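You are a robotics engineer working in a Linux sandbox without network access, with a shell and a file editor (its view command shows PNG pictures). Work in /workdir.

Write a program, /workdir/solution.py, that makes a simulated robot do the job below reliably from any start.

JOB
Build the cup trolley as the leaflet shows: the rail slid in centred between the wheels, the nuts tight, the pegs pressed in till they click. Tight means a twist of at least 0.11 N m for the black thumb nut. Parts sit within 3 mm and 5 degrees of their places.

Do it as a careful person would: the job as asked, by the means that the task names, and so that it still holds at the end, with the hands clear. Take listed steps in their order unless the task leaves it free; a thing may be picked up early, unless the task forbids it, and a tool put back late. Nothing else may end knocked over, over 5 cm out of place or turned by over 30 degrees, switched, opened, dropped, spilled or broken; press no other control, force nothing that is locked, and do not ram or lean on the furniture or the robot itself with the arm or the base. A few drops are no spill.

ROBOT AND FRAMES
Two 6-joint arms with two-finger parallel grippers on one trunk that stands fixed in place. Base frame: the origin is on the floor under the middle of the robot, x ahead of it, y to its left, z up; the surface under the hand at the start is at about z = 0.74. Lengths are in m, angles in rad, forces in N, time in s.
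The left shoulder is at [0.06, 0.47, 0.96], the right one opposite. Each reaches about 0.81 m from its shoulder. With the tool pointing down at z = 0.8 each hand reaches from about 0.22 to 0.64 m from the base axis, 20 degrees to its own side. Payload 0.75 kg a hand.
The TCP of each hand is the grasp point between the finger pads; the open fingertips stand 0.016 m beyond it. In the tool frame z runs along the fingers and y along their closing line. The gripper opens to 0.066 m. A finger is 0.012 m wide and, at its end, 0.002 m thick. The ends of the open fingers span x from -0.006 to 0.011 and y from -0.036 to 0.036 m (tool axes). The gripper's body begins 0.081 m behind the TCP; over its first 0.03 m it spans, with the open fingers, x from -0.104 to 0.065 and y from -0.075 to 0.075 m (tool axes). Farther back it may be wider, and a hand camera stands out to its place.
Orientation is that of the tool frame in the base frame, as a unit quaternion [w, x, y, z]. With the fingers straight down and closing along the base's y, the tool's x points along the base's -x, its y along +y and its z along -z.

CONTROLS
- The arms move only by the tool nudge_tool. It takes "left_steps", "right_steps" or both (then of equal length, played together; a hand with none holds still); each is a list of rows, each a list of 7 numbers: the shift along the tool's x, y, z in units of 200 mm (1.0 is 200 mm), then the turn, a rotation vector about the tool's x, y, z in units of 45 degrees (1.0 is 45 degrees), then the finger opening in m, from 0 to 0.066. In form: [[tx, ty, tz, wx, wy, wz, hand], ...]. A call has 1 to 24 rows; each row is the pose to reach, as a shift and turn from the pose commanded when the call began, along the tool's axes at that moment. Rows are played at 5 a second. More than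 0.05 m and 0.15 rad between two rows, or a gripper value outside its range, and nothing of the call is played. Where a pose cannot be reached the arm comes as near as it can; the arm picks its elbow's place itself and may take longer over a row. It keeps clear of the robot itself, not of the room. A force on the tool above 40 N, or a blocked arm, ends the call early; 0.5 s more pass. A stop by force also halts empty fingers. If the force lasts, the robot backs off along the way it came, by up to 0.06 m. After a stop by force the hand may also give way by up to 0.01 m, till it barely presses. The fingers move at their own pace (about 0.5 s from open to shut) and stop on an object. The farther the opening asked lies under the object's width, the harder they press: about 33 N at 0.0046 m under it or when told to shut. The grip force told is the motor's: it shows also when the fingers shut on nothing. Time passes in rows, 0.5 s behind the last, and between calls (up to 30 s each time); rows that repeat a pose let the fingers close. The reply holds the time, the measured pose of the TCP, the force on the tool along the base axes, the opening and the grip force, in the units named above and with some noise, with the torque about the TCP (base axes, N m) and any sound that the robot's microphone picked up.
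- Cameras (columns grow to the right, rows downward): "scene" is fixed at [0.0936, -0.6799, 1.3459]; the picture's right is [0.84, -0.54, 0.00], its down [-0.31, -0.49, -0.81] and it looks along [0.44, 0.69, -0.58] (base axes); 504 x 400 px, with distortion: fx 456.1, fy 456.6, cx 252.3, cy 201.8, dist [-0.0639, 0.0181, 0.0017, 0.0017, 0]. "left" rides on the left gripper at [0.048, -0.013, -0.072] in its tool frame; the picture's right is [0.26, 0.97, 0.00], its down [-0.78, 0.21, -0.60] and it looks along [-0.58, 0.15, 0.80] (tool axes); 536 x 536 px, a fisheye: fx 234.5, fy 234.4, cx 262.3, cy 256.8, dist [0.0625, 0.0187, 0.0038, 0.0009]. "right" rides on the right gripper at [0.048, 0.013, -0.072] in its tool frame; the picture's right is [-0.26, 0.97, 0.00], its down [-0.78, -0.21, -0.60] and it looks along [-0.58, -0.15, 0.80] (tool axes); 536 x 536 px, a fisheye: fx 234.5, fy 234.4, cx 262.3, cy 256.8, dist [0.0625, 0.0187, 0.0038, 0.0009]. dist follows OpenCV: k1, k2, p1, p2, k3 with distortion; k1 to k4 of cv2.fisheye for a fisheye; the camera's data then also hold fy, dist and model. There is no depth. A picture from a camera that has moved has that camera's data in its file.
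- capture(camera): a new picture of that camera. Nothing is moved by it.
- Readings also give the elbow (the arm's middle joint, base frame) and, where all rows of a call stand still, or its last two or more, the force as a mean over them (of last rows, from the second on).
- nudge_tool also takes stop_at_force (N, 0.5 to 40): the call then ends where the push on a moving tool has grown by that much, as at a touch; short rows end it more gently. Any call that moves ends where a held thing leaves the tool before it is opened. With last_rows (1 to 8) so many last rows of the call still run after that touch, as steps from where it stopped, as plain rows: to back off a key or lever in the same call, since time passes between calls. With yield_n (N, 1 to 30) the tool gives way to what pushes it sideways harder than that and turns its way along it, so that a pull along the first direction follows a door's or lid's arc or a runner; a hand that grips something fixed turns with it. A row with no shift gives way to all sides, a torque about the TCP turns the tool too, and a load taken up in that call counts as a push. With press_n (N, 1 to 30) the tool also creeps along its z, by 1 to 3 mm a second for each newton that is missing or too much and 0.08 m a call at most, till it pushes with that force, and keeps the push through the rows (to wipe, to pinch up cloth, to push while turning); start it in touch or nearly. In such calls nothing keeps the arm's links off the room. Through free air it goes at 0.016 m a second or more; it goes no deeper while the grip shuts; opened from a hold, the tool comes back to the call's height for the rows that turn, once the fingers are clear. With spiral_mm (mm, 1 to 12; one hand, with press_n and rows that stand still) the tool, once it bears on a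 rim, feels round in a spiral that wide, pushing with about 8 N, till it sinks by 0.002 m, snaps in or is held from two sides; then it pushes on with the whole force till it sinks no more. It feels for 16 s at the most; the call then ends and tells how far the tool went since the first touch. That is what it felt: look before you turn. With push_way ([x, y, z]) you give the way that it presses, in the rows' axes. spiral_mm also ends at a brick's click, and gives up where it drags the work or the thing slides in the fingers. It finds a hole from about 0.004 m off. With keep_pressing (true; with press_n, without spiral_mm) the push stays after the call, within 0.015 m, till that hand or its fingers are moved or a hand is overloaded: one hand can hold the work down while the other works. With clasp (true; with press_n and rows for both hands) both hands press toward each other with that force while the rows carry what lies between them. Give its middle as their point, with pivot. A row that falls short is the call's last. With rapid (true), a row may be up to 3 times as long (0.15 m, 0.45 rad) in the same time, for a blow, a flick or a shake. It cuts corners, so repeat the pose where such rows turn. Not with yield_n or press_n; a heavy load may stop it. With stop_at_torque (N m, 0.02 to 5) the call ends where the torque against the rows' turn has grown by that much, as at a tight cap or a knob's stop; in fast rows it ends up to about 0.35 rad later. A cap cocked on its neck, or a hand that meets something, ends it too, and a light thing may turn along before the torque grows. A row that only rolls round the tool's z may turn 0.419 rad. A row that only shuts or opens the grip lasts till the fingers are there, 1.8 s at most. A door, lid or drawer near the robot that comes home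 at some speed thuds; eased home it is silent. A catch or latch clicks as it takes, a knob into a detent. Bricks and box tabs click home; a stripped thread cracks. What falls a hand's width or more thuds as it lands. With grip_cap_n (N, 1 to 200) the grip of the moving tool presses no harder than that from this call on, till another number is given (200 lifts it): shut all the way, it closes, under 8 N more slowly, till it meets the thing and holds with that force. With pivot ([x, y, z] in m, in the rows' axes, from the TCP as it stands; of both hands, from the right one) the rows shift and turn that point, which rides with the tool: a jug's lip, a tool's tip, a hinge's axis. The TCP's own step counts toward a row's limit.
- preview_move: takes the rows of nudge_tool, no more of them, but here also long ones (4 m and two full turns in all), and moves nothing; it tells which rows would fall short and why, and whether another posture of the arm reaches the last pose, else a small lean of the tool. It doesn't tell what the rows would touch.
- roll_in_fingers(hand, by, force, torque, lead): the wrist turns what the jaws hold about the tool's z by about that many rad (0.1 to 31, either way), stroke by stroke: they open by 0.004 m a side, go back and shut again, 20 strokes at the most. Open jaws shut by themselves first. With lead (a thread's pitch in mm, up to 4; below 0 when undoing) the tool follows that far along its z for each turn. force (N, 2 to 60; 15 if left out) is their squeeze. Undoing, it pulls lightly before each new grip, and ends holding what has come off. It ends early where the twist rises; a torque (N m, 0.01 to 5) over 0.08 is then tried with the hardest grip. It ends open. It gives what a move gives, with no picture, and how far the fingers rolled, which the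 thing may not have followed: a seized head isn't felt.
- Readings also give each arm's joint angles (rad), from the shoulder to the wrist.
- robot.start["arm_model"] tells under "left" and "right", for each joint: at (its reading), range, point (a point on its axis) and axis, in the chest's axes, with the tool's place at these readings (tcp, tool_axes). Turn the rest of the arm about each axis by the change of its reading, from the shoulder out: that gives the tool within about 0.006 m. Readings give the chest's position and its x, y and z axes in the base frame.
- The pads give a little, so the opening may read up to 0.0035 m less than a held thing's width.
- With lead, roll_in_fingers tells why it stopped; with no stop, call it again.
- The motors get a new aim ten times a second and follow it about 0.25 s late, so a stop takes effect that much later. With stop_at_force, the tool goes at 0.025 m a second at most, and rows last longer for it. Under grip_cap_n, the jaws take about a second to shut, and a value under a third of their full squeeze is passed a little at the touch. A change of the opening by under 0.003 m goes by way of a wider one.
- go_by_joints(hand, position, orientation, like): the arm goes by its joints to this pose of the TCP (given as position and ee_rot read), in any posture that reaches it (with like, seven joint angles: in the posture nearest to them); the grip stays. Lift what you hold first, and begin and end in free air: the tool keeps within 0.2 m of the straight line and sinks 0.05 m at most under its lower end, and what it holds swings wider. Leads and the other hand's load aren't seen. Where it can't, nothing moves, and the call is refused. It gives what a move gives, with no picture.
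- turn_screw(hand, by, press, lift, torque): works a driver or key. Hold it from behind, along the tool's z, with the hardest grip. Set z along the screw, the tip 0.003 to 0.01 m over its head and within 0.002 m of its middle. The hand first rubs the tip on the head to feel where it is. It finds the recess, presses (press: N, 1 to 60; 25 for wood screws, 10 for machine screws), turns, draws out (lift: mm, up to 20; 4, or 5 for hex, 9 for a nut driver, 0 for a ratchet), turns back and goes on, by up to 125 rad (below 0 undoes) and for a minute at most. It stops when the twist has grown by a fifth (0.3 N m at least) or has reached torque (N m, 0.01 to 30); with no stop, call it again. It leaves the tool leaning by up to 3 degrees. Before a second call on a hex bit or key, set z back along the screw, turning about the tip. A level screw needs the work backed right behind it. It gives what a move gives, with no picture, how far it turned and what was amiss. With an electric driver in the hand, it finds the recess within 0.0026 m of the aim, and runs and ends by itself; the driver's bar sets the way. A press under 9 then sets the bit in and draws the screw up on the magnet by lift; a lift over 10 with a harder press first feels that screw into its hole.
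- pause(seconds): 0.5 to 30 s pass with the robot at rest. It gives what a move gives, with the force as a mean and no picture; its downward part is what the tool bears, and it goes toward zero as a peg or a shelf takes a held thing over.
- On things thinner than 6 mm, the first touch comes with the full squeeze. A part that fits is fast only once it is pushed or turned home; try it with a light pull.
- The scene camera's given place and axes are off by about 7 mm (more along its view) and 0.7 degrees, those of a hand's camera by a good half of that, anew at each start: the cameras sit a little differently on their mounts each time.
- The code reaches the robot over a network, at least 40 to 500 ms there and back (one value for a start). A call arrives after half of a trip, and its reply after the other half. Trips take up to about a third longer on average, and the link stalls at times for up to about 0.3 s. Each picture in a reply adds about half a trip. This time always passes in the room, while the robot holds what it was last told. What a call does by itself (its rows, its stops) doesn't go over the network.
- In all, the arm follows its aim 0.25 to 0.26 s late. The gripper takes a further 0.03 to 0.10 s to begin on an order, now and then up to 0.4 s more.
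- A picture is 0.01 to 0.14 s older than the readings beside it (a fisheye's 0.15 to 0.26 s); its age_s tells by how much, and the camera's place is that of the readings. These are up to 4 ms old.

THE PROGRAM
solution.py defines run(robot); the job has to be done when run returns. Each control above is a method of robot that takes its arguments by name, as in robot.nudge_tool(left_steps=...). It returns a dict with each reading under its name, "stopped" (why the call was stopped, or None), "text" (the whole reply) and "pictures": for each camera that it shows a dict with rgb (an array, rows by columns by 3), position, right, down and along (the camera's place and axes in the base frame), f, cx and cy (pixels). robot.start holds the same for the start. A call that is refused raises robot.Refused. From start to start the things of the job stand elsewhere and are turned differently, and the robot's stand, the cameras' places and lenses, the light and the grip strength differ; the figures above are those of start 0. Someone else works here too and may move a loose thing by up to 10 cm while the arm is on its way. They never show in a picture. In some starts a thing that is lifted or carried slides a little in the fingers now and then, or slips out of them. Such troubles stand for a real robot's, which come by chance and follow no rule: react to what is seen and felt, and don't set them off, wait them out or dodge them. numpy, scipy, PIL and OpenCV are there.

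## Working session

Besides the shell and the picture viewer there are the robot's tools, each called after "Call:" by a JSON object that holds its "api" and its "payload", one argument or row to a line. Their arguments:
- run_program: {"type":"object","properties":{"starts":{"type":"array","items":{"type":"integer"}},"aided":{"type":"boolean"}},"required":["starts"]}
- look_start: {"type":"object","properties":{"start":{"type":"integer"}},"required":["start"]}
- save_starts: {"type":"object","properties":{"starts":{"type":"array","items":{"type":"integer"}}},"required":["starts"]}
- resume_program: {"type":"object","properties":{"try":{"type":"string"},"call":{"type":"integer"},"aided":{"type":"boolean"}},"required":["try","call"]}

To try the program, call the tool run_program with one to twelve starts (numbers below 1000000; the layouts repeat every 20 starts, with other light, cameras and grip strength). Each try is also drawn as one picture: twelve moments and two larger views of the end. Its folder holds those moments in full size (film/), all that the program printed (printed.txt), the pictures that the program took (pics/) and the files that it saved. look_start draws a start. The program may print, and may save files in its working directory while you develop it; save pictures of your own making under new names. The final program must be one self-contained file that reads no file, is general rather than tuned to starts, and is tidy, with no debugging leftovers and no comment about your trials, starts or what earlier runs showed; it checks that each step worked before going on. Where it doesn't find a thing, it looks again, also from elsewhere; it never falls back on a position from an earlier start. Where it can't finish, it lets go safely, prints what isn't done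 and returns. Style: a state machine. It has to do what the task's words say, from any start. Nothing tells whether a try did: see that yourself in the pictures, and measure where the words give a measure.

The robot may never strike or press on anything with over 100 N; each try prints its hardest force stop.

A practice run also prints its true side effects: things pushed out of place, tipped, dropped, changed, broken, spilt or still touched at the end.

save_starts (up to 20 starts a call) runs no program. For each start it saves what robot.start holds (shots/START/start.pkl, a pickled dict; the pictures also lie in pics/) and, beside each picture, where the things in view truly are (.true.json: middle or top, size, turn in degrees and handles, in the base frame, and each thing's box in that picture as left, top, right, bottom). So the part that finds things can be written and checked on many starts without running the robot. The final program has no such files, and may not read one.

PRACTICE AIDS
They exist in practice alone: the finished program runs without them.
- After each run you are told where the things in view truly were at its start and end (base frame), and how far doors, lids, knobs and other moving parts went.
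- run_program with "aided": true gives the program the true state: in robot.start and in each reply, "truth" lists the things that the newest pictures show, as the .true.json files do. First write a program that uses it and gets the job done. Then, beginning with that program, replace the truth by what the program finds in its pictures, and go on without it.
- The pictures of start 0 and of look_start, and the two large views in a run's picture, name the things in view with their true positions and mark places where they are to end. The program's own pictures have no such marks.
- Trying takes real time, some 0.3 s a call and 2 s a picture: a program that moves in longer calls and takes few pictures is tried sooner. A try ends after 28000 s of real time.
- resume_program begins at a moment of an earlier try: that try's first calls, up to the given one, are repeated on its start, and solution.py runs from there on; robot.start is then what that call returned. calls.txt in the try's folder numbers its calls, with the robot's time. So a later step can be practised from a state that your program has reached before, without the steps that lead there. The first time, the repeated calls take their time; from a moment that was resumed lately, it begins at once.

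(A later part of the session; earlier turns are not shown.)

```bash
cd /workdir; cat src/geo.py src/kit.py src/cam.py src/kin.py
```

```text
from collections import namedtuple

import cv2
import numpy as np
from scipy.linalg import block_diag
from scipy.spatial import cKDTree
from scipy.spatial.transform import Rotation

MM = 1e-3
DEG = np.pi / 180
UP = np.array([0.0, 0.0, 1.0])
TABLE = 0.74


# ---------------------------------------------------------------- geometry

def spin(v):
    return cv2.Rodrigues(np.asarray(v, float))[0]


def turn_of(R):
    return Rotation.from_matrix(R).as_rotvec()


def rot_z(a):
    c, s = np.cos(a), np.sin(a)
    return np.array([[c, -s, 0], [s, c, 0], [0, 0, 1]])


def rot_y(a):
    c, s = np.cos(a), np.sin(a)
    return np.array([[c, 0, s], [0, 1, 0], [-s, 0, c]])


def frame(p=(0, 0, 0), R=None):
    T = np.eye(4)
    T[:3, 3] = p
    if R is not None:
        T[:3, :3] = R
    return T


def moved(x):
    """The motion by a shift and a rotation vector."""
    return frame(x[:3], spin(x[3:]))


def nudged(T, x):
    """A pose shifted, and turned about its own origin, in its parent's axes."""
    return frame(T[:3, 3] + x[:3], spin(x[3:]) @ T[:3, :3])


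def gap(A, B):
    """The shift and turn that take pose A to pose B, in their parent's axes."""
    return np.r_[B[:3, 3] - A[:3, 3], turn_of(B[:3, :3] @ A[:3, :3].T)]


def raised(T, dz):
    return frame(T[:3, 3] + dz * UP, T[:3, :3])


def on_table(x, y, yaw=0.0):
    return frame((x, y, TABLE), rot_z(yaw))


def yaw_of(T):
    return np.arctan2(T[1, 0], T[0, 0])


def inv(T):
    return frame(-T[:3, :3].T @ T[:3, 3], T[:3, :3].T)


def apply(T, P):
    return np.asarray(P) @ T[:3, :3].T + T[:3, 3]


def norm(v):
    return np.linalg.norm(v, axis=-1)


def unit(v):
    return v / np.maximum(norm(v), 1e-12)[..., None]


def wrapped(a, period=2 * np.pi):
    return (a + period / 2) % period - period / 2


def ramp(x, a, b):
    return np.clip((x - a) / (b - a), 0, 1)


def segment(p, q, n):
    """Points along a straight edge, and its direction at each."""
    s = (np.arange(n)[:, None] + 0.5) / max(n, 1)
    return p + s * (q - p), np.tile(unit(q - p), (n, 1))


def between(p, d, low, high):
    """Where lines p + t d enter and leave a range."""
    d = np.where(np.abs(d) < 1e-9, 1e-9, d)
    a, b = (low - p) / d, (high - p) / d
    return np.minimum(a, b), np.maximum(a, b)


# ---------------------------------------------------------------- solids

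SKIN = 0.2 * MM


class Round:
    """A turned solid: (radius, height) pairs from the bottom up, and circles drawn on it, in mm."""

    def __init__(self, profile, rims=()):
        self.profile = np.array(profile, float).reshape(-1, 2) * MM
        self.rims = np.array(rims, float).reshape(-1, 2) * MM

    @staticmethod
    def ring(r, z, step):
        a = np.linspace(0, 2 * np.pi, max(12, int(2 * np.pi * r / step)), endpoint=False)
        out = np.c_[np.cos(a), np.sin(a), 0 * a]
        return r * out + z * UP, np.c_[-out[:, 1], out[:, 0], 0 * a], out

    def edges(self, eye, step):
        found = [self.ring(r, z, step)[:2] for r, z in self.rims]
        if not len(self.profile):
            return found
        chain = np.r_[[[0, self.profile[0, 1]]], self.profile, [[0, self.profile[-1, 1]]]]
        way = unit(np.diff(chain, axis=0))
        for k, (r, z) in enumerate(self.profile):
            P, T, out = self.ring(r, z, step)
            front = [np.sum((w[1] * out - w[0] * UP) * (eye - P), 1) > 0 for w in way[k:k + 2]]
            found.append((P[front[0] != front[1]], T[front[0] != front[1]]))
        for (r0, z0), (r1, z1) in zip(self.profile, self.profile[1:]):
            c = (r0 + (r1 - r0) * (eye[2] - z0) / max(z1 - z0, 1e-9)) / max(norm(eye[:2]), 1e-9)
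            n = int(np.hypot(r1 - r0, z1 - z0) / step)
            if abs(c) < 1 and n:
                for a in np.arctan2(eye[1], eye[0]) + np.array([1, -1]) * np.arccos(c):
                    out = np.array([np.cos(a), np.sin(a), 0])
                    found.append(segment(r0 * out + z0 * UP, r1 * out + z1 * UP, n))
        return found

    def hides(self, P, D, skin):
        hit = np.zeros(len(P), bool)
        nearest = -np.sum(P[:, :2] * D[:, :2], 1) / np.maximum(np.sum(D[:, :2] ** 2, 1), 1e-12)
        for (r0, z0), (r1, z1) in zip(self.profile, self.profile[1:]):
            if z1 - z0 < 2 * SKIN:
                continue
            t0, t1 = between(P[:, 2], D[:, 2], z0 + skin, z1 - skin)
            t0, t1 = np.maximum(t0, 0), np.minimum(t1, 1)
            for t in (t0, t1, np.clip(nearest, t0, np.maximum(t0, t1))):
                r = r0 + (r1 - r0) * ramp(P[:, 2] + t * D[:, 2], z0, z1)
                hit |= (t0 < t1) & (norm(P[:, :2] + t[:, None] * D[:, :2]) < r - skin)
        return hit

    def distance(self, P):
        """How far points lie beside or above the solid."""
        near = np.full(P.shape[:-1], np.inf)
        for (r0, z0), (r1, z1) in zip(self.profile, self.profile[1:]):
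            near = np.minimum(near, np.maximum(norm(P[..., :2]) - max(r0, r1), P[..., 2] - z1))
        return near


class Slab:
    """A plate with rounded corners, in mm."""

    def __init__(self, length, width, corner, bottom, top):
        self.half = np.array([length, width]) * MM / 2
        self.corner, self.z = corner * MM, (bottom * MM, top * MM)

    def edges(self, eye, step):
        inner = self.half - self.corner
        P, out = [], []
        for k, (sx, sy) in enumerate(((1, 1), (-1, 1), (-1, -1), (1, -1))):
            n = int(self.corner * np.pi / 2 / step)
            a = (k + (np.arange(n) + 0.5) / max(n, 1)) * np.pi / 2
            arc = np.c_[np.cos(a), np.sin(a)]
            side = np.array([-np.sin(k * np.pi / 2), np.cos(k * np.pi / 2)])
            p, q = inner * (sx, sy), inner * ((-sx, sy) if k % 2 == 0 else (sx, -sy))
            line = segment(p, q, int(norm(q - p) / step))[0]
            P += [p + self.corner * arc, line + self.corner * side]
            out += [arc, np.tile(side, (len(line), 1))]
        P, out = np.vstack(P), np.vstack(out)
        front = np.sum(out * (eye[:2] - P), 1) > 0
        T = np.c_[-out[:, 1], out[:, 0], 0 * front]
        found = []
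        for z, face in ((self.z[0], eye[2] < self.z[0]), (self.z[1], eye[2] > self.z[1])):
            keep = front != face
            found.append((np.c_[P[keep], np.full(keep.sum(), z)], T[keep]))
        return found

    def hides(self, P, D, skin):
        hit = np.zeros(len(P), bool)
        for cut in ((self.corner * 0.6, 0), (0, self.corner * 0.6)):
            high = np.r_[self.half - cut, self.z[1]] - skin
            low = np.r_[cut - self.half, self.z[0]] + skin
            t0, t1 = between(P, D, low, high)
            hit |= np.maximum(t0.max(1), 0) < np.minimum(t1.min(1), 1)
        return hit

    def distance(self, P):
        """How far points lie beside or above the solid."""
        beside = np.abs(P[..., :2]) - self.half
        return np.maximum(norm(np.maximum(beside, 0)) + np.minimum(beside.max(-1), 0), P[..., 2] - self.z[1])


class Shape:
    """Solids, each at its own place."""

    def __init__(self, *solids):
        self.solids = [s if isinstance(s, tuple) else (s, np.eye(4)) for s in solids]

    def joined(self, other, place):
        return Shape(*self.solids, *[(s, place @ T) for s, T in other.solids])

    def hides(self, P, eye, skin=SKIN):
        hit = np.zeros(len(P), bool)
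        for solid, T in self.solids:
            hit |= solid.hides(apply(inv(T), P), (eye - P) @ T[:3, :3], skin)
        return hit

    def distance(self, P):
        return np.min([solid.distance(apply(inv(T), P)) for solid, T in self.solids], 0)

    def contour(self, eye, step):
        """The edges that an eye sees, as points and tangents."""
        found = [(apply(T, P), D @ T[:3, :3].T) for solid, T in self.solids
                 for P, D in solid.edges(apply(inv(T), eye), step)]
        P, D = (np.vstack([edge[k] for edge in found]) for k in (0, 1))
        keep = ~self.hides(P, eye)
        return P[keep], D[keep]
from geo import *


# ---------------------------------------------------------------- the kit

STUDS = MM * np.array([(56, 26, 0), (56, -26, 0), (-56, 26, 0), (-56, -26, 0)])
PEG_HOLES = MM * np.array([(0, 41, 0), (35.5, -20.5, 0), (-35.5, -20.5, 0)])


def make_shapes(g):
    stud = [Round([(g['ar'], g['pt']), (g['ar'], g['ah'] - 0.7), (g['ar'] - 0.7, g['ah'])]),
            Round([(g['tr'], g['ah']), (g['tr'], g['th'] - 0.7), (g['tr'] - 0.7, g['th'])])]
    studs = STUDS / (56, 26, 1) * (g['sx'], g['sy'], 1)
    holes = MM * np.array([(0, g['p0'], 0), (g['p1x'], g['p1y'], 0), (-g['p1x'], g['p1y'], 0)])
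    return {
        "plate": Shape(Slab(g['pl'], g['pw'], g['pc'], g['pb'], g['pt']), *[(s, frame(p)) for p in studs for s in stud]),
        "spacer": Shape(Round([(g['sr'], 0), (g['sr'], g['sh'])], [(g['sb'], g['sh'])])),
        "wheel": Shape(Round([(g['wr2'], 16 - g['wz']), (g['wr'], 8 - g['wf']), (g['wr'], 8 + g['wf']), (g['wr2'], g['wz'])]),
                       Round([(g['hub'], g['wz']), (g['hub'], g['hz'])], [(g['wb'], g['bz'])])),
        "rail": Shape(Slab(g['rl'], g['rw'], 0, g['rb'], g['rt'])),
        "deck": Shape(Slab(g['dl'], g['dw'], g['dc'], g['db'], g['dt']),
                      Round([(g['br'], g['dt']), (g['br'], g['bh'] - 1), (g['br'] - 1, g['bh'])]),
                      *[(Round([], [(g['hr'], g['dt'])]), frame(p)) for p in studs],
                      *[(Round([], [(g['pr'], g['dt'])]), frame(p)) for p in holes]),
        "nut": Shape(Round([(g['nr'] - 1, g['nb']), (g['nr'], g['nb'] + 1), (g['nr'], g['nh'] - 1), (g['nr'] - 1, g['nh'])])),
        "pad": Shape(Round([(g['cr'], g['cb']), (g['cr'], g['ch'])])),
        "holder": Shape(Slab(g['ol'], g['ow'], g['oc'], 0, g['ot'])),
        "peg": Shape(Round([(g['gr'], g['gb']), (g['gr'], g['gh'] - 1.5), (g['gr'] - 1.5, g['gh'])])),
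    }


G = dict(pl=150.4, pw=84.3, pc=8.5, pb=3.5, pt=10, sx=56.1, sy=26, ar=4.85, ah=35.5, tr=2.85, th=55.5, sr=8.3, sb=5.3, sh=8.8,
         wr=18.0, wr2=13, wf=1.5, wz=15, hub=10.6, hz=15.8, wb=5.5, bz=15.5, rl=220, rw=19, rb=0, rt=20.2,
         dl=150.5, dw=102, dc=9.3, db=2, dt=10, br=19.7, bh=23.8, hr=3.2, pr=3.0, p0=41.1, p1x=35.8, p1y=-20.7,
         nr=9.95, nb=2, nh=13.2, cr=27.8, cb=0, ch=16.6, ol=100, ow=38, oc=3, ot=13, gr=6, gb=13, gh=58)
SHAPES = make_shapes(G)
SEAT = {"spacer": 12, "wheel": 21, "rail": 19, "deck": 37, "nut": 47, "pad": 61, "peg": 37}
COUNT = {"plate": 1, "spacer": 4, "wheel": 4, "rail": 1, "deck": 1, "nut": 4, "pad": 1, "holder": 1, "peg": 3}
from kit import *


# ---------------------------------------------------------------- pictures

SIDE = {"left": 1, "right": -1}
OPEN = 0.066

FINGER_EDGES = MM * np.array([
    [[-0.60, -0.07, 15.64], [-25.41, 6.70, -53.14]], [[9.10, 0.09, 15.52], [-0.60, -0.07, 15.64]],
    [[9.12, 2.57, 14.94], [18.41, 22.00, -31.09]], [[2.95, 1.86, -1.55], [-16.00, 6.98, -54.48]],
    [[2.94, 2.08, -3.18], [11.09, 6.18, -44.78]], [[-18.08, 7.64, -59.06], [-18.10, 7.64, -70.94]]])
FINGER_HULLS = [
    MM * np.array([[-0.6, 0, 15.6], [9.1, 0, 15.6], [9.1, 2.6, 15], [-0.6, 2.6, 15], [20, 25, -38.5],
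                   [20, 4.7, -38.5], [-25.4, 6.7, -53], [-25.4, 9, -53], [-23, 7.5, -59], [20, 25, -59]]),
    MM * np.array([[x, y, z] for y in (5.5, 25) for x, z in (
        (20, -38.5), (24.5, -41), (27.5, -45.5), (27.5, -52), (20.5, -71), (-18, -71))])]
SLIDE_HULL = MM * np.array([[x, y, z] for x in (-40, 21) for y in (-60, 60) for z in (-71, -85)])


def both_fingers(P, opening):
    return [(P + [0, opening / 2, 0]) * [1, s, 1] for s in (-1, 1)]


def nominal_mount(hand):
    """Where a hand's camera is meant to sit in the tool frame."""
    s = -SIDE[hand]
    axes = [[-0.2566 * s, -0.7766, -0.5755], [0.9665, -0.2062 * s, -0.1526 * s], [0, -0.5954, 0.8034]]
    return frame([0.0485, 0.0129 * s, -0.0722], Rotation.from_matrix(axes).as_matrix())


class View:
    """A hand camera's picture, with its fisheye lens and its pose."""

    def __init__(self, picture):
        self.rgb = np.asarray(picture["rgb"])[..., :3].astype(np.float32)
        self.focal = np.array([picture["f"], picture.get("fy", picture["f"])])
        self.centre = np.array([picture["cx"], picture["cy"]])
        self.dist = np.array(picture["dist"], float)
        axes = np.array([picture["right"], picture["down"], picture["along"]]).T
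        self.pose = frame(picture["position"], Rotation.from_matrix(axes).as_matrix())
        smooth = cv2.GaussianBlur(self.rgb, (0, 0), 0.6)
        self.slope = [cv2.Scharr(smooth, cv2.CV_32F, *d) / 32 for d in ((1, 0), (0, 1))]
        self.clear = np.ones(self.rgb.shape[:2], np.uint8)

    def lens(self, C):
        """Pixels of points given in the camera's frame."""
        k, r = self.dist, np.maximum(np.hypot(C[..., 0], C[..., 1]), 1e-12)
        a = np.arctan2(r, C[..., 2])
        b = np.minimum(a * a, 2.5)
        scale = a * (1 + b * (k[0] + b * (k[1] + b * (k[2] + b * k[3])))) / r
        return C[..., :2] * scale[..., None] * self.focal + self.centre

    def pixels(self, P):
        return self.lens(apply(inv(self.pose), P))

    def project(self, seen, P, T):
        """Pixels and normals of edge points, whose frame the camera sees at a given pose."""
        px = self.lens(apply(seen, P))
        along = unit(self.lens(apply(seen, P + 1e-4 * T)) - px)
        return px, np.c_[-along[:, 1], along[:, 0]]

    def pull(self, P, normal):
        """How far pixels move along their normals when points move along the base axes."""
        px = self.pixels(P)
        return np.stack([np.sum((self.pixels(P + d) - px) * normal, 1) for d in 1e-5 * np.eye(3)], 1) / 1e-5

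    @staticmethod
    def sample(image, px):
        shape, flat = np.shape(px)[:-1], np.asarray(px, np.float32).reshape(-1, 2)
        padded = np.r_[flat, np.zeros((256 - len(flat) % 256, 2), np.float32)]
        out = cv2.remap(image, padded.reshape(-1, 256, 2), None, cv2.INTER_LINEAR)
        return out.reshape((-1,) + image.shape[2:])[:len(flat)].reshape(shape + image.shape[2:])

    def shows(self, px):
        return self.sample(self.clear, px) > 0

    def contrast(self, px, normal):
        """How fast the colour changes across an edge."""
        g = self.sample(self.slope[0], px) * normal[..., :1] + self.sample(self.slope[1], px) * normal[..., 1:]
        return np.sqrt(np.mean(g * g, -1))

    def edge_offsets(self, px, normal, reach):
        """How far along its normal each point finds an edge, and how strong that is."""
        s = np.arange(-reach - 0.5, reach + 0.51, 0.5)
        c = self.contrast(px[:, None] + s[:, None] * normal[:, None], normal[:, None])
        peak = (c[:, 1:-1] >= c[:, :-2]) & (c[:, 1:-1] >= c[:, 2:])
        k = 1 + np.argmax(peak * c[:, 1:-1] * np.exp(-(s[1:-1] / reach) ** 2), 1)
        a, b, d = (c[np.arange(len(c)), k + i] for i in (-1, 0, 1))
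        return s[k] + np.clip(0.25 * (a - d) / np.minimum(a - 2 * b + d, -1e-6), -0.5, 0.5), b * peak.any(1)

    def mask_hand(self, mount, opening):
        """Marks which pixels look past the hand."""
        clear = np.zeros(self.rgb.shape[:2], np.uint8)
        cv2.circle(clear, tuple(int(c) for c in self.centre), 293, 1, -1)
        for hull in [h for piece in FINGER_HULLS for h in both_fingers(piece, opening)] + [SLIDE_HULL]:
            C = apply(inv(mount), hull)
            C[:, 2] = np.maximum(C[:, 2], MM)
            C = unit(C[cv2.convexHull((C[:, :2] / C[:, 2:]).astype(np.float32), returnPoints=False)[:, 0]])
            rim = np.vstack([segment(p, q, 40)[0] for p, q in zip(C, np.roll(C, -1, 0))])
            cv2.fillPoly(clear, [np.round(self.lens(rim)).astype(np.int32)], 0)
        self.clear = cv2.erode(clear, cv2.getStructuringElement(cv2.MORPH_ELLIPSE, (7, 7)), borderValue=0)


def fit_mount(views, nominal):
    """The camera's true place on the hand, from the outlines of the open fingers."""
    lines = [segment(p + 0.05 * (q - p), q - 0.15 * (q - p), 6 + int(norm(q - p) / (3 * MM)))
             for edges in both_fingers(FINGER_EDGES, OPEN) for p, q in edges]
    P, T = (np.vstack([line[k] for line in lines]) for k in (0, 1))

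    def project(x):
        return views[0].project(inv(nominal @ moved(x)), P, T)

    side = np.arange(-7.5, 7.6, 0.75)
    shifts = MM * np.stack(np.meshgrid(side, side, np.arange(-18, 18.1, 1.5)), -1).reshape(-1, 3)
    px, normal = views[0].lens(apply(inv(nominal), P) - shifts[:, None]), project(np.zeros(6))[1]
    x = np.r_[shifts[np.argmax(sum(np.sqrt(view.contrast(px, normal)).sum(1) for view in views))], 0, 0, 0]
    prior = np.diag(1 / np.array([2 * MM, 2 * MM, 4.7 * MM] + [0.25 * DEG] * 3) ** 2)
    for reach in (6, 5, 4, 3, 2, 2, 2):
        px, normal = project(x)
        J = np.array([np.sum((project(x + d)[0] - px) * normal, 1) for d in 1e-5 * np.eye(6)]).T / 1e-5
        H, b = prior.copy(), -prior @ x
        for view in views:
            offset, strength = view.edge_offsets(px, normal, reach)
            w = 3 * np.minimum(strength / 8, 1) ** 2 / (1 + (4 * offset / reach) ** 2) / len(views)
            H, b = H + J.T @ (w[:, None] * J), b + J.T @ (w * offset)
        x = x + np.linalg.solve(H, b)
    return nominal @ moved(x)
from det import *


# ---------------------------------------------------------------- arm geometry

UPPER_ARM, FOREARM, HAND = np.array([0.05955, 0, 0.3]), 0.3, 0.1998
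DOWN = np.diag([-1.0, 1.0, -1.0])


def shoulder(hand):
    return np.array([0.06, 0.47 * SIDE[hand], 0.96])


def forward(hand, q):
    """The tool's pose for waist, shoulder, elbow, forearm roll, wrist pitch and twist."""
    waist = rot_z(q[0])
    fore = waist @ rot_y(q[1] + q[2])
    R = fore @ rot_z(q[3]) @ rot_y(q[4]) @ rot_z(q[5])
    return frame(shoulder(hand) + waist @ rot_y(q[1]) @ UPPER_ARM + fore[:, 2] * FOREARM + R[:, 2] * HAND, R)


def wrist(hand, T):
    return T[:3, 3] - T[:3, 2] * HAND - shoulder(hand)


def inverse(hand, T):
    """The joint angles for a pose of the tool, or for the nearest one that the arm reaches."""
    w, upper, lean = wrist(hand, T), norm(UPPER_ARM), np.arctan2(UPPER_ARM[0], UPPER_ARM[2])
    bend = np.arccos(np.clip((w @ w - upper ** 2 - FOREARM ** 2) / (2 * upper * FOREARM), -1, 1))
    lift = np.arctan2(norm(w[:2]), w[2]) - np.arctan2(FOREARM * np.sin(bend), upper + FOREARM * np.cos(bend))
    waist = np.arctan2(w[1], w[0])
    M = (rot_z(waist) @ rot_y(lift + bend)).T @ T[:3, :3]
    return np.array([waist, lift - lean, bend + lean, np.arctan2(M[1, 2], M[0, 2]),
                     np.arccos(np.clip(M[2, 2], -1, 1)), np.arctan2(M[2, 1], -M[2, 0])])


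def jacobian(hand, q):
    T = forward(hand, q)
    return np.array([gap(T, forward(hand, q + d)) for d in 1e-6 * np.eye(6)]).T / 1e-6


def pointing(p, heading, tilt=0.0):
    """A pose with the fingers down, or tilted from there toward a heading."""
    return frame(p, rot_z(heading) @ rot_y(-tilt) @ DOWN)


def bearing(hand, p):
    d = np.asarray(p)[:2] - shoulder(hand)[:2]
    return np.arctan2(d[1], d[0])


class Calibration:
    """How an arm's true joints and camera differ from what it reads."""

    def __init__(self, hand):
        self.hand, self.mount = hand, nominal_mount(hand)
        self.errors, self.slip = np.zeros(8), np.zeros(6)

    def prior(self):
        middle = (0.42, 0.15 * SIDE[self.hand], 0.85)
        q = inverse(self.hand, pointing(middle, bearing(self.hand, middle)))
        J = jacobian(self.hand, q)[:3] @ self.effects(q)
        spread = np.array([2.0, 2.0, 2.0, 3.0, 3.0, 2.2, 0.4, 0.8]) * DEG
        return np.linalg.inv(np.diag(spread ** -2) + J.T @ J / (5 * MM) ** 2)

    def effects(self, q):
        """Joint changes per error: six offsets, and the sag of shoulder and elbow under their load."""
        fore = np.sin(q[1] + q[2])
        sag = np.zeros((6, 2))
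        sag[1, 0], sag[2, 1] = np.sin(q[1] + 0.2) + 0.6 * fore - 1.2, fore - 1
        return np.c_[np.eye(6), sag]

    def tool(self, q, slip=None):
        """The true pose of the tool at a reading of the joints."""
        return nudged(forward(self.hand, q + self.effects(q) @ self.errors), self.slip if slip is None else slip)

    def reading(self, T):
        """What the joints read when the tool is truly at a pose."""
        q = inverse(self.hand, nudged(T, -self.slip))
        return q - self.effects(q) @ self.errors
```

```bash
cd /workdir; cat src/motion.py src/hands.py
```

```text
from survey import *


# ---------------------------------------------------------------- moving the arms

def line(A, B, step=0.03, turn=0.12):
    """Poses on the straight way from A to B, without A."""
    d = gap(A, B)
    n = int(max(1, np.ceil(norm(d[:3]) / step), np.ceil(norm(d[3:]) / turn)))
    return [nudged(A, d * k / n) for k in range(1, n + 1)]


def wiggled(poses, first, last):
    """The same poses with the fingertips circling from the wrist, on a radius that goes from one size to another."""
    sizes, back = np.linspace(first, last, len(poses)) / HAND, frame((0, 0, -HAND))
    return [T @ back @ frame(R=spin((size * np.cos(k), size * np.sin(k), 0))) @ inv(back)
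            for k, (T, size) in enumerate(zip(poses, sizes))]


class Arm:
    """One arm: what it reads, what it was last told, and what it holds."""

    def __init__(self, hand, calibration, reply):
        self.hand, self.calibration = hand, calibration
        self.read(reply)
        self.aim, self.exact, self.opening = self.q.copy(), False, OPEN
        self.learnt = np.zeros((2, 6))
        self.held, self.grasp = None, None

    def read(self, reply):
        w, x, y, z = reply[self.hand + "_ee_rot"]
        self.q = inverse(self.hand, frame(reply[self.hand + "_position"], Rotation.from_quat([x, y, z, w]).as_matrix()))
        self.width = reply[self.hand + "_grip_width"]
        self.force = np.array(reply[self.hand + "_wrist_force"])
        self.joints = list(reply[self.hand + "_joint angles"])

    @property
    def tool(self):
        return self.calibration.tool(self.q)

    def lags(self, q):
        """How far each joint reads from its command while it turns forward, and backward."""
        load = ramp(0.306 * np.sin(q[1] + 0.2) + 0.3 * np.sin(q[1] + q[2]), 0.25, 0.58)
        ahead, back = 1e-3 * np.array([[-2.5, 4, -2, -2.5, -3, -2], [2.5, 28 + 16 * load, 12, 2.5, 3, 2]]) + self.learnt
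        return (ahead + back) / 2 + np.outer((-0.5, 0.5), np.maximum(back - ahead, 2e-3))

    def commands(self, readings):
        """Joint commands that lead through these readings in spite of friction, and each joint's last way."""
        last, way, out = self.q.copy(), np.zeros(6), []
        for q in readings:
            moving = np.abs(q - last) > 7e-4
            way[moving], last[moving] = np.sign(q - last)[moving], q[moving]
            ahead, back = self.lags(q)
            out.append(last - (ahead + back) / 2 - way * (ahead - back) / 2)
        return out, way

    def learn(self, q, way):
        """Corrects the lags by how far the joints came to rest from a reading that was meant."""
        miss = np.clip(self.q - q, -0.012, 0.012)
        self.learnt += 0.5 * miss * np.array([way > 0, way < 0])

    def rows(self, commands):
        """The rows of nudge_tool for joint commands."""
        back = inv(forward(self.hand, self.aim))
        steps = [back @ forward(self.hand, command) for command in commands]
        return [[float(v) for v in np.r_[T[:3, 3] / 0.2, turn_of(T[:3, :3]) / (45 * DEG), self.opening]] for T in steps]


class Body:
    """The robot: both arms and their cameras."""

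    def __init__(self, robot, world):
        self.robot, self.world = robot, world
        self.arms = {hand: Arm(hand, world.arms[hand], robot.start) for hand in SIDE}
        self.reply = None

    def call(self, control, **arguments):
        self.reply = getattr(self.robot, control)(**arguments)
        for arm in self.arms.values():
            arm.read(self.reply)
        return self.reply

    def lose_track(self, arm):
        """After a call that moved the command by itself, that is taken to lie where the arm rests."""
        arm.aim, arm.exact = arm.q - arm.lags(arm.q).mean(0), False

    def retrack(self, arm):
        """Sets the command to a known pose near the present one; needs free air."""
        if not arm.exact:
            aim = arm.q - arm.lags(arm.q).mean(0)
            T = forward(arm.hand, aim)
            x, y, z, w = Rotation.from_matrix(T[:3, :3]).as_quat().tolist()
            self.call("go_by_joints", hand=arm.hand, position=T[:3, 3].tolist(), orientation=[w, x, y, z], like=arm.joints)
            arm.aim, arm.exact = aim, True

    def send(self, arm, commands, **options):
        """Plays joint commands; steps that are too long for a row are split."""
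        fine = [arm.aim]
        for command in commands:
            d = gap(forward(arm.hand, fine[-1]), forward(arm.hand, command))
            n = int(max(norm(d[:3]) / 0.045, norm(d[3:]) / 0.135, np.abs(command - fine[-1]).max() / 0.3)) + 1
            fine += list(np.linspace(fine[-1], command, n + 1)[1:])
        for k in range(1, len(fine), 24):
            batch = fine[k:k + 24]
            self.call("nudge_tool", **{arm.hand + "_steps": arm.rows(batch)}, **options)
            arm.aim = batch[-1]
            if self.reply["stopped"]:
                self.lose_track(arm)
                return False
        return True

    def follow(self, arm, poses, rest=2, free=True, **options):
        """Leads the tool through true poses, and leaves the joints without strain so that they don't creep."""
        readings = [arm.calibration.reading(T) for T in poses]
        commands, way = arm.commands(readings)
        last = readings[-1]
        done = self.send(arm, commands + commands[-1:] * rest + [last - arm.lags(last).mean(0)] * (rest > 0), **options)
        if done and free and rest:
            arm.learn(last, way)
        return done

    def go(self, arm, T, step=0.03, **options):
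        return self.follow(arm, line(arm.tool, T, step), **options)

    def reach(self, arm, T, within=0.5 * MM, tries=4):
        """Corrects the tool's place till the readings agree with a pose."""
        for _ in range(tries):
            miss = gap(arm.tool, T)
            if norm(miss[:2]) < within and abs(miss[2]) < 3 * within and norm(miss[3:]) < 0.8 * DEG:
                break
            self.go(arm, T)

    def grip(self, arm, opening, rows=1, **options):
        arm.opening = float(np.clip(opening, 0, OPEN))
        return self.send(arm, [arm.aim] * rows, **options)

    def snap(self, arm):
        """A picture from the hand's camera, placed by the arm's calibration."""
        view = View(self.robot.capture(camera=arm.hand)["pictures"][arm.hand])
        view.hand, view.slip, view.opening = arm.hand, np.zeros(6), arm.width
        arm.q = view.q = inverse(arm.hand, view.pose @ inv(nominal_mount(arm.hand)))
        view.mask_hand(arm.calibration.mount, arm.width)
        self.world.locate(view)
        return view
from plan import *


# ---------------------------------------------------------------- looking, picking and putting

class Trouble(Exception):
    """A step that didn't work out, but may be tried again."""


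class Hands:
    """What the robot can do with the parts on its table."""

    def __init__(self, robot):
        self.world = World()
        self.body = Body(robot, self.world)
        self.arms, self.ground = self.body.arms, None

    def things(self):
        return self.world.parts + ([self.ground] if self.ground else [])

    # -- moving about

    def travel(self, arm, T, opening=None):
        """Takes the hand over everything on the table to a pose."""
        points = hand_points(max(arm.width, opening or 0))
        if arm.held:
            points = np.vstack([points, apply(arm.grasp, underside(arm.held))])
        way = way_over(arm.tool, T, arm.hand, points, self.things())
        if opening is not None:
            arm.opening = opening
        if not self.body.follow(arm, way):
            raise Trouble("the arm was stopped on its way")

    def park(self, arm):
        p = (0.28, 0.42 * SIDE[arm.hand], 0.98)
        if norm(arm.tool[:3, 3] - p) > 0.05:
            self.travel(arm, pointing(p, bearing(arm.hand, p)))

    def use(self, hand):
        """Gives an arm the table to itself."""
        for arm in self.arms.values():
            if arm.hand != hand:
                self.park(arm)
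        return self.arms[hand]

    # -- looking

    def look(self, arm, *loose):
        """Takes a picture and fits the map to it; loose parts may have shifted a little."""
        world, view = self.world, self.body.snap(arm)
        held = [arm.held] if arm.held else []
        for part in held:
            part.pose = view.tool @ arm.grasp
        for part in loose:
            world.add(part, (3 * MM, 3 * MM, 3 * DEG))
        world.solve([view], world.outlines(view, held), (9, 7, 5, 4, 3))
        for outline in world.outlines(view, held):
            if outline.part in loose and outline.support() < 0.6:
                outline.part.pose = outline.search(12 * MM, 14 * DEG * (outline.part.radius > 0.1))
                world.add(outline.part, (3 * MM, 3 * MM, 3 * DEG))
                world.solve([view], world.outlines(view, held), (5, 4, 3))
        outlines = [outline for outline in world.outlines(view, held) if outline.support() > 0.35]
        world.solve([view], outlines, (3, 2, 2))
        world.commit()
        arm.calibration.slip = view.slip
        view.support = {outline.part: outline.support() for outline in outlines}
        return view

    def see_held(self, arm, view, spread):
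        """Finds how the part lies in the fingers."""
        part = arm.held
        part.pose = view.tool @ arm.grasp
        pinch = view.tool @ frame((3.5 * MM, 0, (16 - GRIPS[part.kind][3]) * MM))
        support = fit_alone(view, part, [], pinch, spread, (8, 6, 4, 3, 2, 2))
        arm.grasp = inv(view.tool) @ part.pose
        return support

    # -- picking and putting

    def pick(self, part, move):
        """Picks up a part; gives the arm."""
        def grasp():
            return grasp_pose(part.kind, apply(part.pose, move.spot), move.heading, move.tilt)

        arm, body = self.use(move.hand), self.body
        body.retrack(arm)
        self.travel(arm, raised(grasp(), 0.04), opening_for(part.kind))
        view = self.look(arm, part)
        if view.support.get(part, 0) < 0.45:
            raise Trouble(f"the {part.kind} isn't where it was")
        body.follow(arm, line(arm.tool, raised(grasp(), 0.025)) + line(raised(grasp(), 0.025), grasp(), 0.007))
        body.reach(arm, grasp(), 1.2 * MM, 2)
        body.grip(arm, 0, 2)
        self.look(arm, part)
        self.world.remove(part)
        arm.held, arm.grasp = part, inv(arm.tool) @ part.pose
        body.go(arm, raised(arm.tool, 0.03), 0.008)
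        return arm

    def let_go(self, arm, rise=0.04):
        """Opens the fingers and takes them straight up; gives the part."""
        part, arm.held = arm.held, None
        self.body.grip(arm, opening_for(part.kind), 2)
        self.body.go(arm, raised(arm.tool, rise), 0.012)
        return part

    def shift(self, part, move):
        """Moves a part to another place on the table."""
        arm = self.pick(part, move)
        self.travel(arm, raised(move.goal, 0.03) @ inv(arm.grasp))
        self.body.go(arm, raised(move.goal, -0.5 * MM) @ inv(arm.grasp), 0.006)
        pose = arm.tool @ arm.grasp
        part.pose = on_table(*pose[:2, 3], yaw_of(pose))
        self.world.add(self.let_go(arm))
        return self.look(arm, part)
```

```bash
cd /workdir; cat src/det.py src/world.py
```

```text
from cam import *


# ---------------------------------------------------------------- finding parts by colour

BENCH = np.array([(0.16, -0.60), (0.80, 0.52)])
CELL = 2 * MM
LOOKS = {  # outline in mm, height of its widest face in mm, turns to try
    "nut": ((19.5, 19.5), 13, 0), "spacer": ((17, 17), 9, 0), "wheel": ((36, 36), 9, 0), "pad": ((56, 56), 16, 0),
    "deck": ((150, 102), 9, 24), "plate": ((150, 84), 9, 24), "rail": ((220, 20), 16, 48), "holder": ((100, 38), 13, 24)}


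def bench_grid(low=BENCH[0], high=BENCH[1], cell=CELL):
    return np.dstack(np.meshgrid(*[np.arange(a, b, cell) for a, b in zip(low, high)], indexing="ij"))


def at_height(xy, z):
    return np.concatenate([xy, np.full(xy.shape[:-1] + (1,), TABLE + z)], -1)


def colours(view, tint=None):
    """Per pixel: lightness, warmth and yellowness, each measured from the bare table's; and the table's own."""
    L = np.log(cv2.GaussianBlur(view.rgb, (0, 0), 0.7) + 12)
    F = np.dstack([L[..., 1], L[..., 0] - L[..., 2], L[..., 1] - (L[..., 0] + L[..., 2]) / 2])
    px = view.pixels(at_height(bench_grid((0.28, -0.36), (0.62, 0.34), 8 * MM), 0))
    table = view.sample(F, px[view.shows(px)])
    base = np.median(table, 0) if tint is None else tint
    for _ in range(3):
        like = np.all(np.abs(table - base) < (0.8, 0.06, 0.025), 1)
        base = np.median(table[like], 0) if like.sum() > 20 else base
    small, clear = F[2::4, 2::4], view.clear[2::4, 2::4] > 0
    bare = (clear & np.all(np.abs(small - base) < (0.45, 0.05, 0.02), -1)).astype(np.float32)
    local = (cv2.GaussianBlur(small * bare[..., None], (0, 0), 9) + 0.01 * base) / (
        cv2.GaussianBlur(bare, (0, 0), 9)[..., None] + 0.01)
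    return F - cv2.resize(local.astype(np.float32), F.shape[1::-1]), base


def classes(colour):
    """How much colours look like each of the materials on the table."""
    light, warm, yellow = np.moveaxis(colour, -1, 0)
    return dict(
        table=ramp(np.abs(warm + 0.005), 0.085, 0.045) * ramp(light, -1.2, -0.8),
        tape=ramp(yellow, 0.04, 0.1),
        grey=ramp(warm, -0.04, -0.09) * ramp(warm, -0.55, -0.4),
        dark=ramp(light, -0.22, -0.48) * ramp(warm, -0.02, -0.08) * ramp(warm, -0.55, -0.4),
        dim=ramp(light, 0.1, -0.3),
        light=ramp(light, -0.15, 0.1),
        blue=ramp(warm, -0.3, -0.5),
        wood=ramp(warm, 0.1, 0.25) * ramp(yellow, 0.12, 0.07) * ramp(yellow, -0.1, -0.04),
        yellow=ramp(warm, 0.2, 0.35) * ramp(yellow, 0.06, 0.12))


def band(size, yaw, inner, outer, cell):
    """A kernel over what lies between two margins round an outline (mm)."""
    step = cell / MM
    n = int(((max(size) if yaw is None else np.hypot(*size)) / 2 + outer) / step) + 1
    g = np.dstack(np.meshgrid(*[np.arange(-n, n + 1) * step] * 2, indexing="ij"))
    d = norm(g) - size[0] / 2 if yaw is None else np.max(np.abs(g @ rot_z(yaw)[:2, :2]) - np.array(size) / 2, -1)
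    k = ramp(d, inner - step / 2, inner + step / 2) * ramp(d, outer + step / 2, outer - step / 2)
    return (k / k.sum()).astype(np.float32)


class Plan:
    """A view's colours laid out as maps of level planes over the table."""

    def __init__(self, view, low=BENCH[0], high=BENCH[1]):
        self.view, self.xy, self.levels = view, bench_grid(low, high), {}

    def level(self, mm):
        if mm not in self.levels:
            view = self.view
            C = apply(inv(view.pose), at_height(self.xy, mm * MM)).astype(np.float32)
            px = view.lens(C)
            sharp = np.sum(C * C, -1) < 0.8 * (view.pose[2, 3] - TABLE)
            self.levels[mm] = dict(classes(view.sample(view.colours, px)), seen=1.0 * (view.shows(px) & sharp))
        return self.levels[mm]

    def tests(self, kind):
        """What a kind of part shows within and round its outline: (map, inner margin, outer margin)."""
        low, top = self.level(0), self.level(LOOKS[kind][1])
        bare = np.max([np.maximum(m["table"], m["tape"]) for m in (low, top)], 0)
        if kind == "nut":
            return [(top["dark"], -6, -2), (bare, 2.5, 7)]
        if kind == "spacer":
            return [(top["grey"] * (1 - 0.8 * top["dark"]), -3, -1), (bare, 3, 7)]
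        if kind == "wheel":
            return [(top["grey"], -12, -4), (top["light"], -6, -2), (bare, 3, 7)]
        if kind == "pad":
            return [(top["wood"], -99, -2), (1 - top["wood"] * low["wood"], 2, 8), (bare, 3, 8)]
        if kind == "deck":
            return [(top["blue"], -99, -2), (top["blue"], -10, -2), (1 - top["blue"] * low["blue"], 2, 8)]
        if kind == "plate":
            body = np.maximum(top["grey"] * (0.6 + 0.4 * top["dim"]), top["dark"])
            return [(body, -99, -2), (body, -8, -2), (bare, 3, 9)]
        if kind == "rail":
            return [(top["grey"] * (1 - 0.6 * top["dark"]), -99, -2), (bare, 2, 9)]
        return [(np.maximum(top["wood"], 0.9 * top["yellow"]), -99, -2), (bare, 3, 9)]

    def find(self, kind, least):
        """Places where a kind of part shows, as (score, pose), the best first."""
        size, height, turns = LOOKS[kind]
        skip = 2 if turns else 1

        def thinned(image):
            return cv2.blur(image.astype(np.float32), (2 * skip - 1,) * 2)[::skip, ::skip]

        seen = self.level(height)["seen"]
        tests = [(thinned(values * seen), inner, outer) for values, inner, outer in self.tests(kind)]
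        seen, xy = thinned(seen), self.xy[::skip, ::skip]
        yaws = np.arange(turns) * np.pi / turns if turns else [None]
        scores = np.ones((len(yaws),) + seen.shape, np.float32)
        for score, yaw in zip(scores, yaws):
            for values, inner, outer in tests:
                k = band(size, yaw, inner, outer, CELL * skip)
                mean, part = (cv2.filter2D(m, -1, k, borderType=cv2.BORDER_CONSTANT) for m in (values, seen))
                score *= mean / np.maximum(part, 0.7)
                if score.max() < 0.8 * least:
                    break
        score, found = scores.max(0), []
        while score.max() > least and len(found) < 12:
            at = np.unravel_index(score.argmax(), score.shape)
            away = norm(xy - xy[at])
            w = np.maximum(score - 0.85 * score[at], 0) * (away < 6 * MM * skip)
            x, y = np.tensordot(w, xy, 2) / w.sum()
            found.append((float(score[at]), on_table(x, y, yaws[scores[:, at[0], at[1]].argmax()] or 0.0)))
            score[away < 0.9 * max(size) * MM] = 0
        return found
from kin import *


# ---------------------------------------------------------------- what is known of the table

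SLIP = np.array([0.7 * MM] * 3 + [0.15 * DEG] * 3)
LOOSE = np.array([0.03, 0.03, 0.3])


class Part:
    """A thing of the kit, or several that are joined."""

    def __init__(self, kind, pose):
        self.kind, self.pose, self.shape = kind, pose, SHAPES[kind]
        self.joined = []
        self.radius = 0.125 if kind in ("plate", "deck", "rail") else 0.06 if kind in ("holder", "peg") else 0.03

    @property
    def xy(self):
        return self.pose[:2, 3]

    def join(self, kind, place):
        self.joined.append((kind, place))
        self.shape = self.shape.joined(SHAPES[kind], place)

    def state(self):
        return np.r_[self.xy, yaw_of(self.pose)]

    def distance(self, P):
        return self.shape.distance(apply(inv(self.pose), P))


class Outline:
    """The edge points of a part that a view shows."""

    def __init__(self, view, part, others=(), spacing=2.5):
        self.view, self.part = view, part
        eye = view.pose[:3, 3]
        step = spacing * norm(part.pose[:3, 3] - eye) / view.focal[0]
        P, T = part.shape.contour(apply(inv(part.pose), eye), step)
        W = apply(part.pose, P)
        keep = view.shows(view.pixels(W))
        for other in others:
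            if other is not part and keep.any() and self.may_hide(other, W[keep], eye):
                back = inv(other.pose)
                keep[keep] = ~other.shape.hides(apply(back, W[keep]), apply(back, eye), -0.5 * MM)
        self.P, self.T = P[keep], T[keep]

    @staticmethod
    def may_hide(other, W, eye):
        return norm(np.cross(unit(W - eye), other.pose[:3, 3] - eye)).min() < other.radius + 0.01

    def project(self):
        return self.view.project(inv(self.view.pose) @ self.part.pose, self.P, self.T)

    def measure(self, reach):
        """World points, their normals in the picture, the edges' offsets from them, and weights."""
        px, normal = self.project()
        offset, strength = self.view.edge_offsets(px, normal, reach)
        w = 4 * ramp(strength, 1.5, 9) / (1 + (3 * offset / reach) ** 2) ** 2 * min(1, np.sqrt(30 / len(px)))
        return apply(self.part.pose, self.P), normal, offset, w

    def search(self, shift, turn):
        """The part's pose, within a shift and a turn on the table, that puts most points on edges."""
        view, pose, best = self.view, self.part.pose, (-1, None)
        side = np.linspace(-shift, shift, 21)
        shifts = np.stack(np.meshgrid(side, side, [0]), -1).reshape(-1, 1, 3)
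        every = slice(None, None, 1 + len(self.P) // 120)
        for a in np.linspace(-turn, turn, 1 + 2 * int(turn / DEG)):
            seen = inv(view.pose) @ pose @ frame(R=rot_z(a))
            normal = view.project(seen, self.P[every], self.T[every])[1]
            px = view.lens(apply(seen, self.P[every]) + shifts @ view.pose[:3, :3])
            score = np.mean(np.sqrt(np.minimum(view.contrast(px, normal), 10)) * view.shows(px), 1)
            if score.max() > best[0]:
                best = (score.max(), nudged(pose, np.r_[shifts[score.argmax(), 0], 0, 0, a]))
        return best[1]

    def support(self):
        """The share of the points that lie on an edge."""
        if not len(self.P):
            return 0.0
        offset, strength = self.view.edge_offsets(*self.project(), 2)
        return float(np.mean(ramp(strength, 1.5, 4) * ramp(np.abs(offset), 1.4, 0.7)))


def fit_alone(view, part, others, pivot, spread, reaches):
    """Fits one part's whole pose to a view; spread tells, in a frame on the part, how far it may have moved."""
    axes = block_diag(pivot[:3, :3], pivot[:3, :3])
    known = axes @ np.diag(np.asarray(spread, float) ** -2) @ axes.T
    start, fixed = pivot, inv(pivot) @ part.pose
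    for reach in reaches:
        outline = Outline(view, part, others)
        if len(outline.P) < 8:
            return 0.0
        W, normal, offset, w = outline.measure(reach)
        g = view.pull(W, normal)
        J = np.c_[g, np.cross(W - pivot[:3, 3], g)]
        pivot = nudged(pivot, np.linalg.solve(known + J.T @ (w[:, None] * J), J.T @ (w * offset) - known @ gap(start, pivot)))
        part.pose = pivot @ fixed
    return Outline(view, part, others).support()


class Mark:
    """Where a view's colours showed a part."""

    def __init__(self, view, kind, score, pose):
        self.view, self.kind, self.score, self.part = view, kind, score, None
        size, height, turns = LOOKS[kind]
        self.P = MM * np.array([(x * size[0] / 3, 0, height) for x in ((-1, 1) if turns else (0,))])
        self.rays = unit(apply(inv(view.pose) @ pose, self.P))

    def pose(self):
        """The part's place by the view's present pose."""
        eye, D = self.view.pose[:3, 3], self.rays @ self.view.pose[:3, :3].T
        W = eye + D * ((TABLE + self.P[0, 2] - eye[2]) / D[:, 2:])
        return on_table(*W.mean(0)[:2], np.arctan2(*(W[-1] - W[0])[1::-1]))

    def measure(self, reach):
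        W, px = apply(self.part.pose, self.P), self.view.lens(self.rays)
        miss = min((px[::way] - self.view.pixels(W) for way in (1, -1)), key=np.linalg.norm)
        w = (0.1 if len(W) > 1 else 1.0) / (1 + (norm(miss) / reach) ** 2)
        return np.repeat(W, 2, 0), np.tile(np.eye(2), (len(W), 1)), miss.ravel(), np.repeat(w, 2)


class World:
    """The parts on the table and both arms' errors, estimated together from the pictures."""

    def __init__(self):
        self.arms = {hand: Calibration(hand) for hand in SIDE}
        self.parts = []
        self.cov = block_diag(*[arm.prior() for arm in self.arms.values()])
        self.mean, self.fitted = self.state(), None

    def state(self):
        return np.concatenate([arm.errors for arm in self.arms.values()] + [part.state() for part in self.parts])

    def slot(self, part):
        return 16 + 3 * self.parts.index(part) + np.arange(3)

    def of_kind(self, kind):
        return [part for part in self.parts if part.kind == kind]

    def add(self, part, spread=LOOSE):
        """Puts a part on the map at its present pose, or anew if it is there already."""
        if part in self.parts:
            self.remove(part)
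        self.parts.append(part)
        self.mean, self.cov = np.r_[self.mean, part.state()], block_diag(self.cov, np.diag(np.square(spread)))
        return part

    def remove(self, part):
        keep = np.delete(np.arange(len(self.mean)), self.slot(part))
        self.mean, self.cov = self.mean[keep], self.cov[np.ix_(keep, keep)]
        self.parts.remove(part)

    def locate(self, view):
        arm = self.arms[view.hand]
        view.tool = arm.tool(view.q, view.slip)
        view.pose = view.tool @ arm.mount

    def solve(self, views, clues, reaches):
        """Fits arms, parts and the views' own small errors to marks or outlines."""
        n, known = len(self.mean), np.linalg.inv(self.cov)
        prior = block_diag(known, *[np.diag(SLIP ** -2)] * len(views))
        joints = [jacobian(v.hand, v.q) @ self.arms[v.hand].effects(v.q) for v in views]
        for reach in reaches:
            drift = self.state() - self.mean
            drift[18::3] = wrapped(drift[18::3])
            H, b = prior.copy(), -prior @ np.concatenate([drift] + [view.slip for view in views])
            for clue in clues:
                view, part, k = clue.view, clue.part, views.index(clue.view)
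                W, normal, offset, w = clue.measure(reach)
                g = view.pull(W, normal)
                by_tool = -np.c_[g, np.cross(W - view.tool[:3, 3], g)]
                J = np.c_[by_tool @ joints[k], g[:, :2], np.cross(W - part.pose[:3, 3], g)[:, 2], by_tool]
                at = np.r_[8 * list(SIDE).index(view.hand) + np.arange(8), self.slot(part), n + 6 * k + np.arange(6)]
                H[np.ix_(at, at)] += J.T @ (w[:, None] * J)
                b[at] += J.T @ (w * offset)
            x = np.linalg.solve(H, b)
            for arm, step in zip(self.arms.values(), x[:16].reshape(2, 8)):
                arm.errors = arm.errors + step
            for part, step in zip(self.parts, x[16:n].reshape(-1, 3)):
                part.pose = nudged(part.pose, np.r_[step[:2], 0, 0, 0, step[2]])
            for view, step in zip(views, x[n:].reshape(-1, 6)):
                view.slip = view.slip + step
                self.locate(view)
            self.fitted = H

    def commit(self):
        """Takes the last fit as what is known from now on."""
        n = len(self.mean)
        wander = np.r_[np.full(16, 0.01 * DEG), np.tile([0.05 * MM, 0.05 * MM, 0.03 * DEG], len(self.parts))]
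        self.mean, self.cov = self.state(), np.linalg.inv(self.fitted)[:n, :n] + np.diag(wander ** 2)

    def outlines(self, view, held=()):
        """The outlines of all parts that a view shows well enough."""
        eye = view.pose[:3, 3]
        near = [part for part in self.parts if norm(part.pose[:3, 3] - eye) < 0.45]
        found = [Outline(view, part, self.parts + list(held)) for part in near]
        return [outline for outline in found if len(outline.P) >= 8]
```

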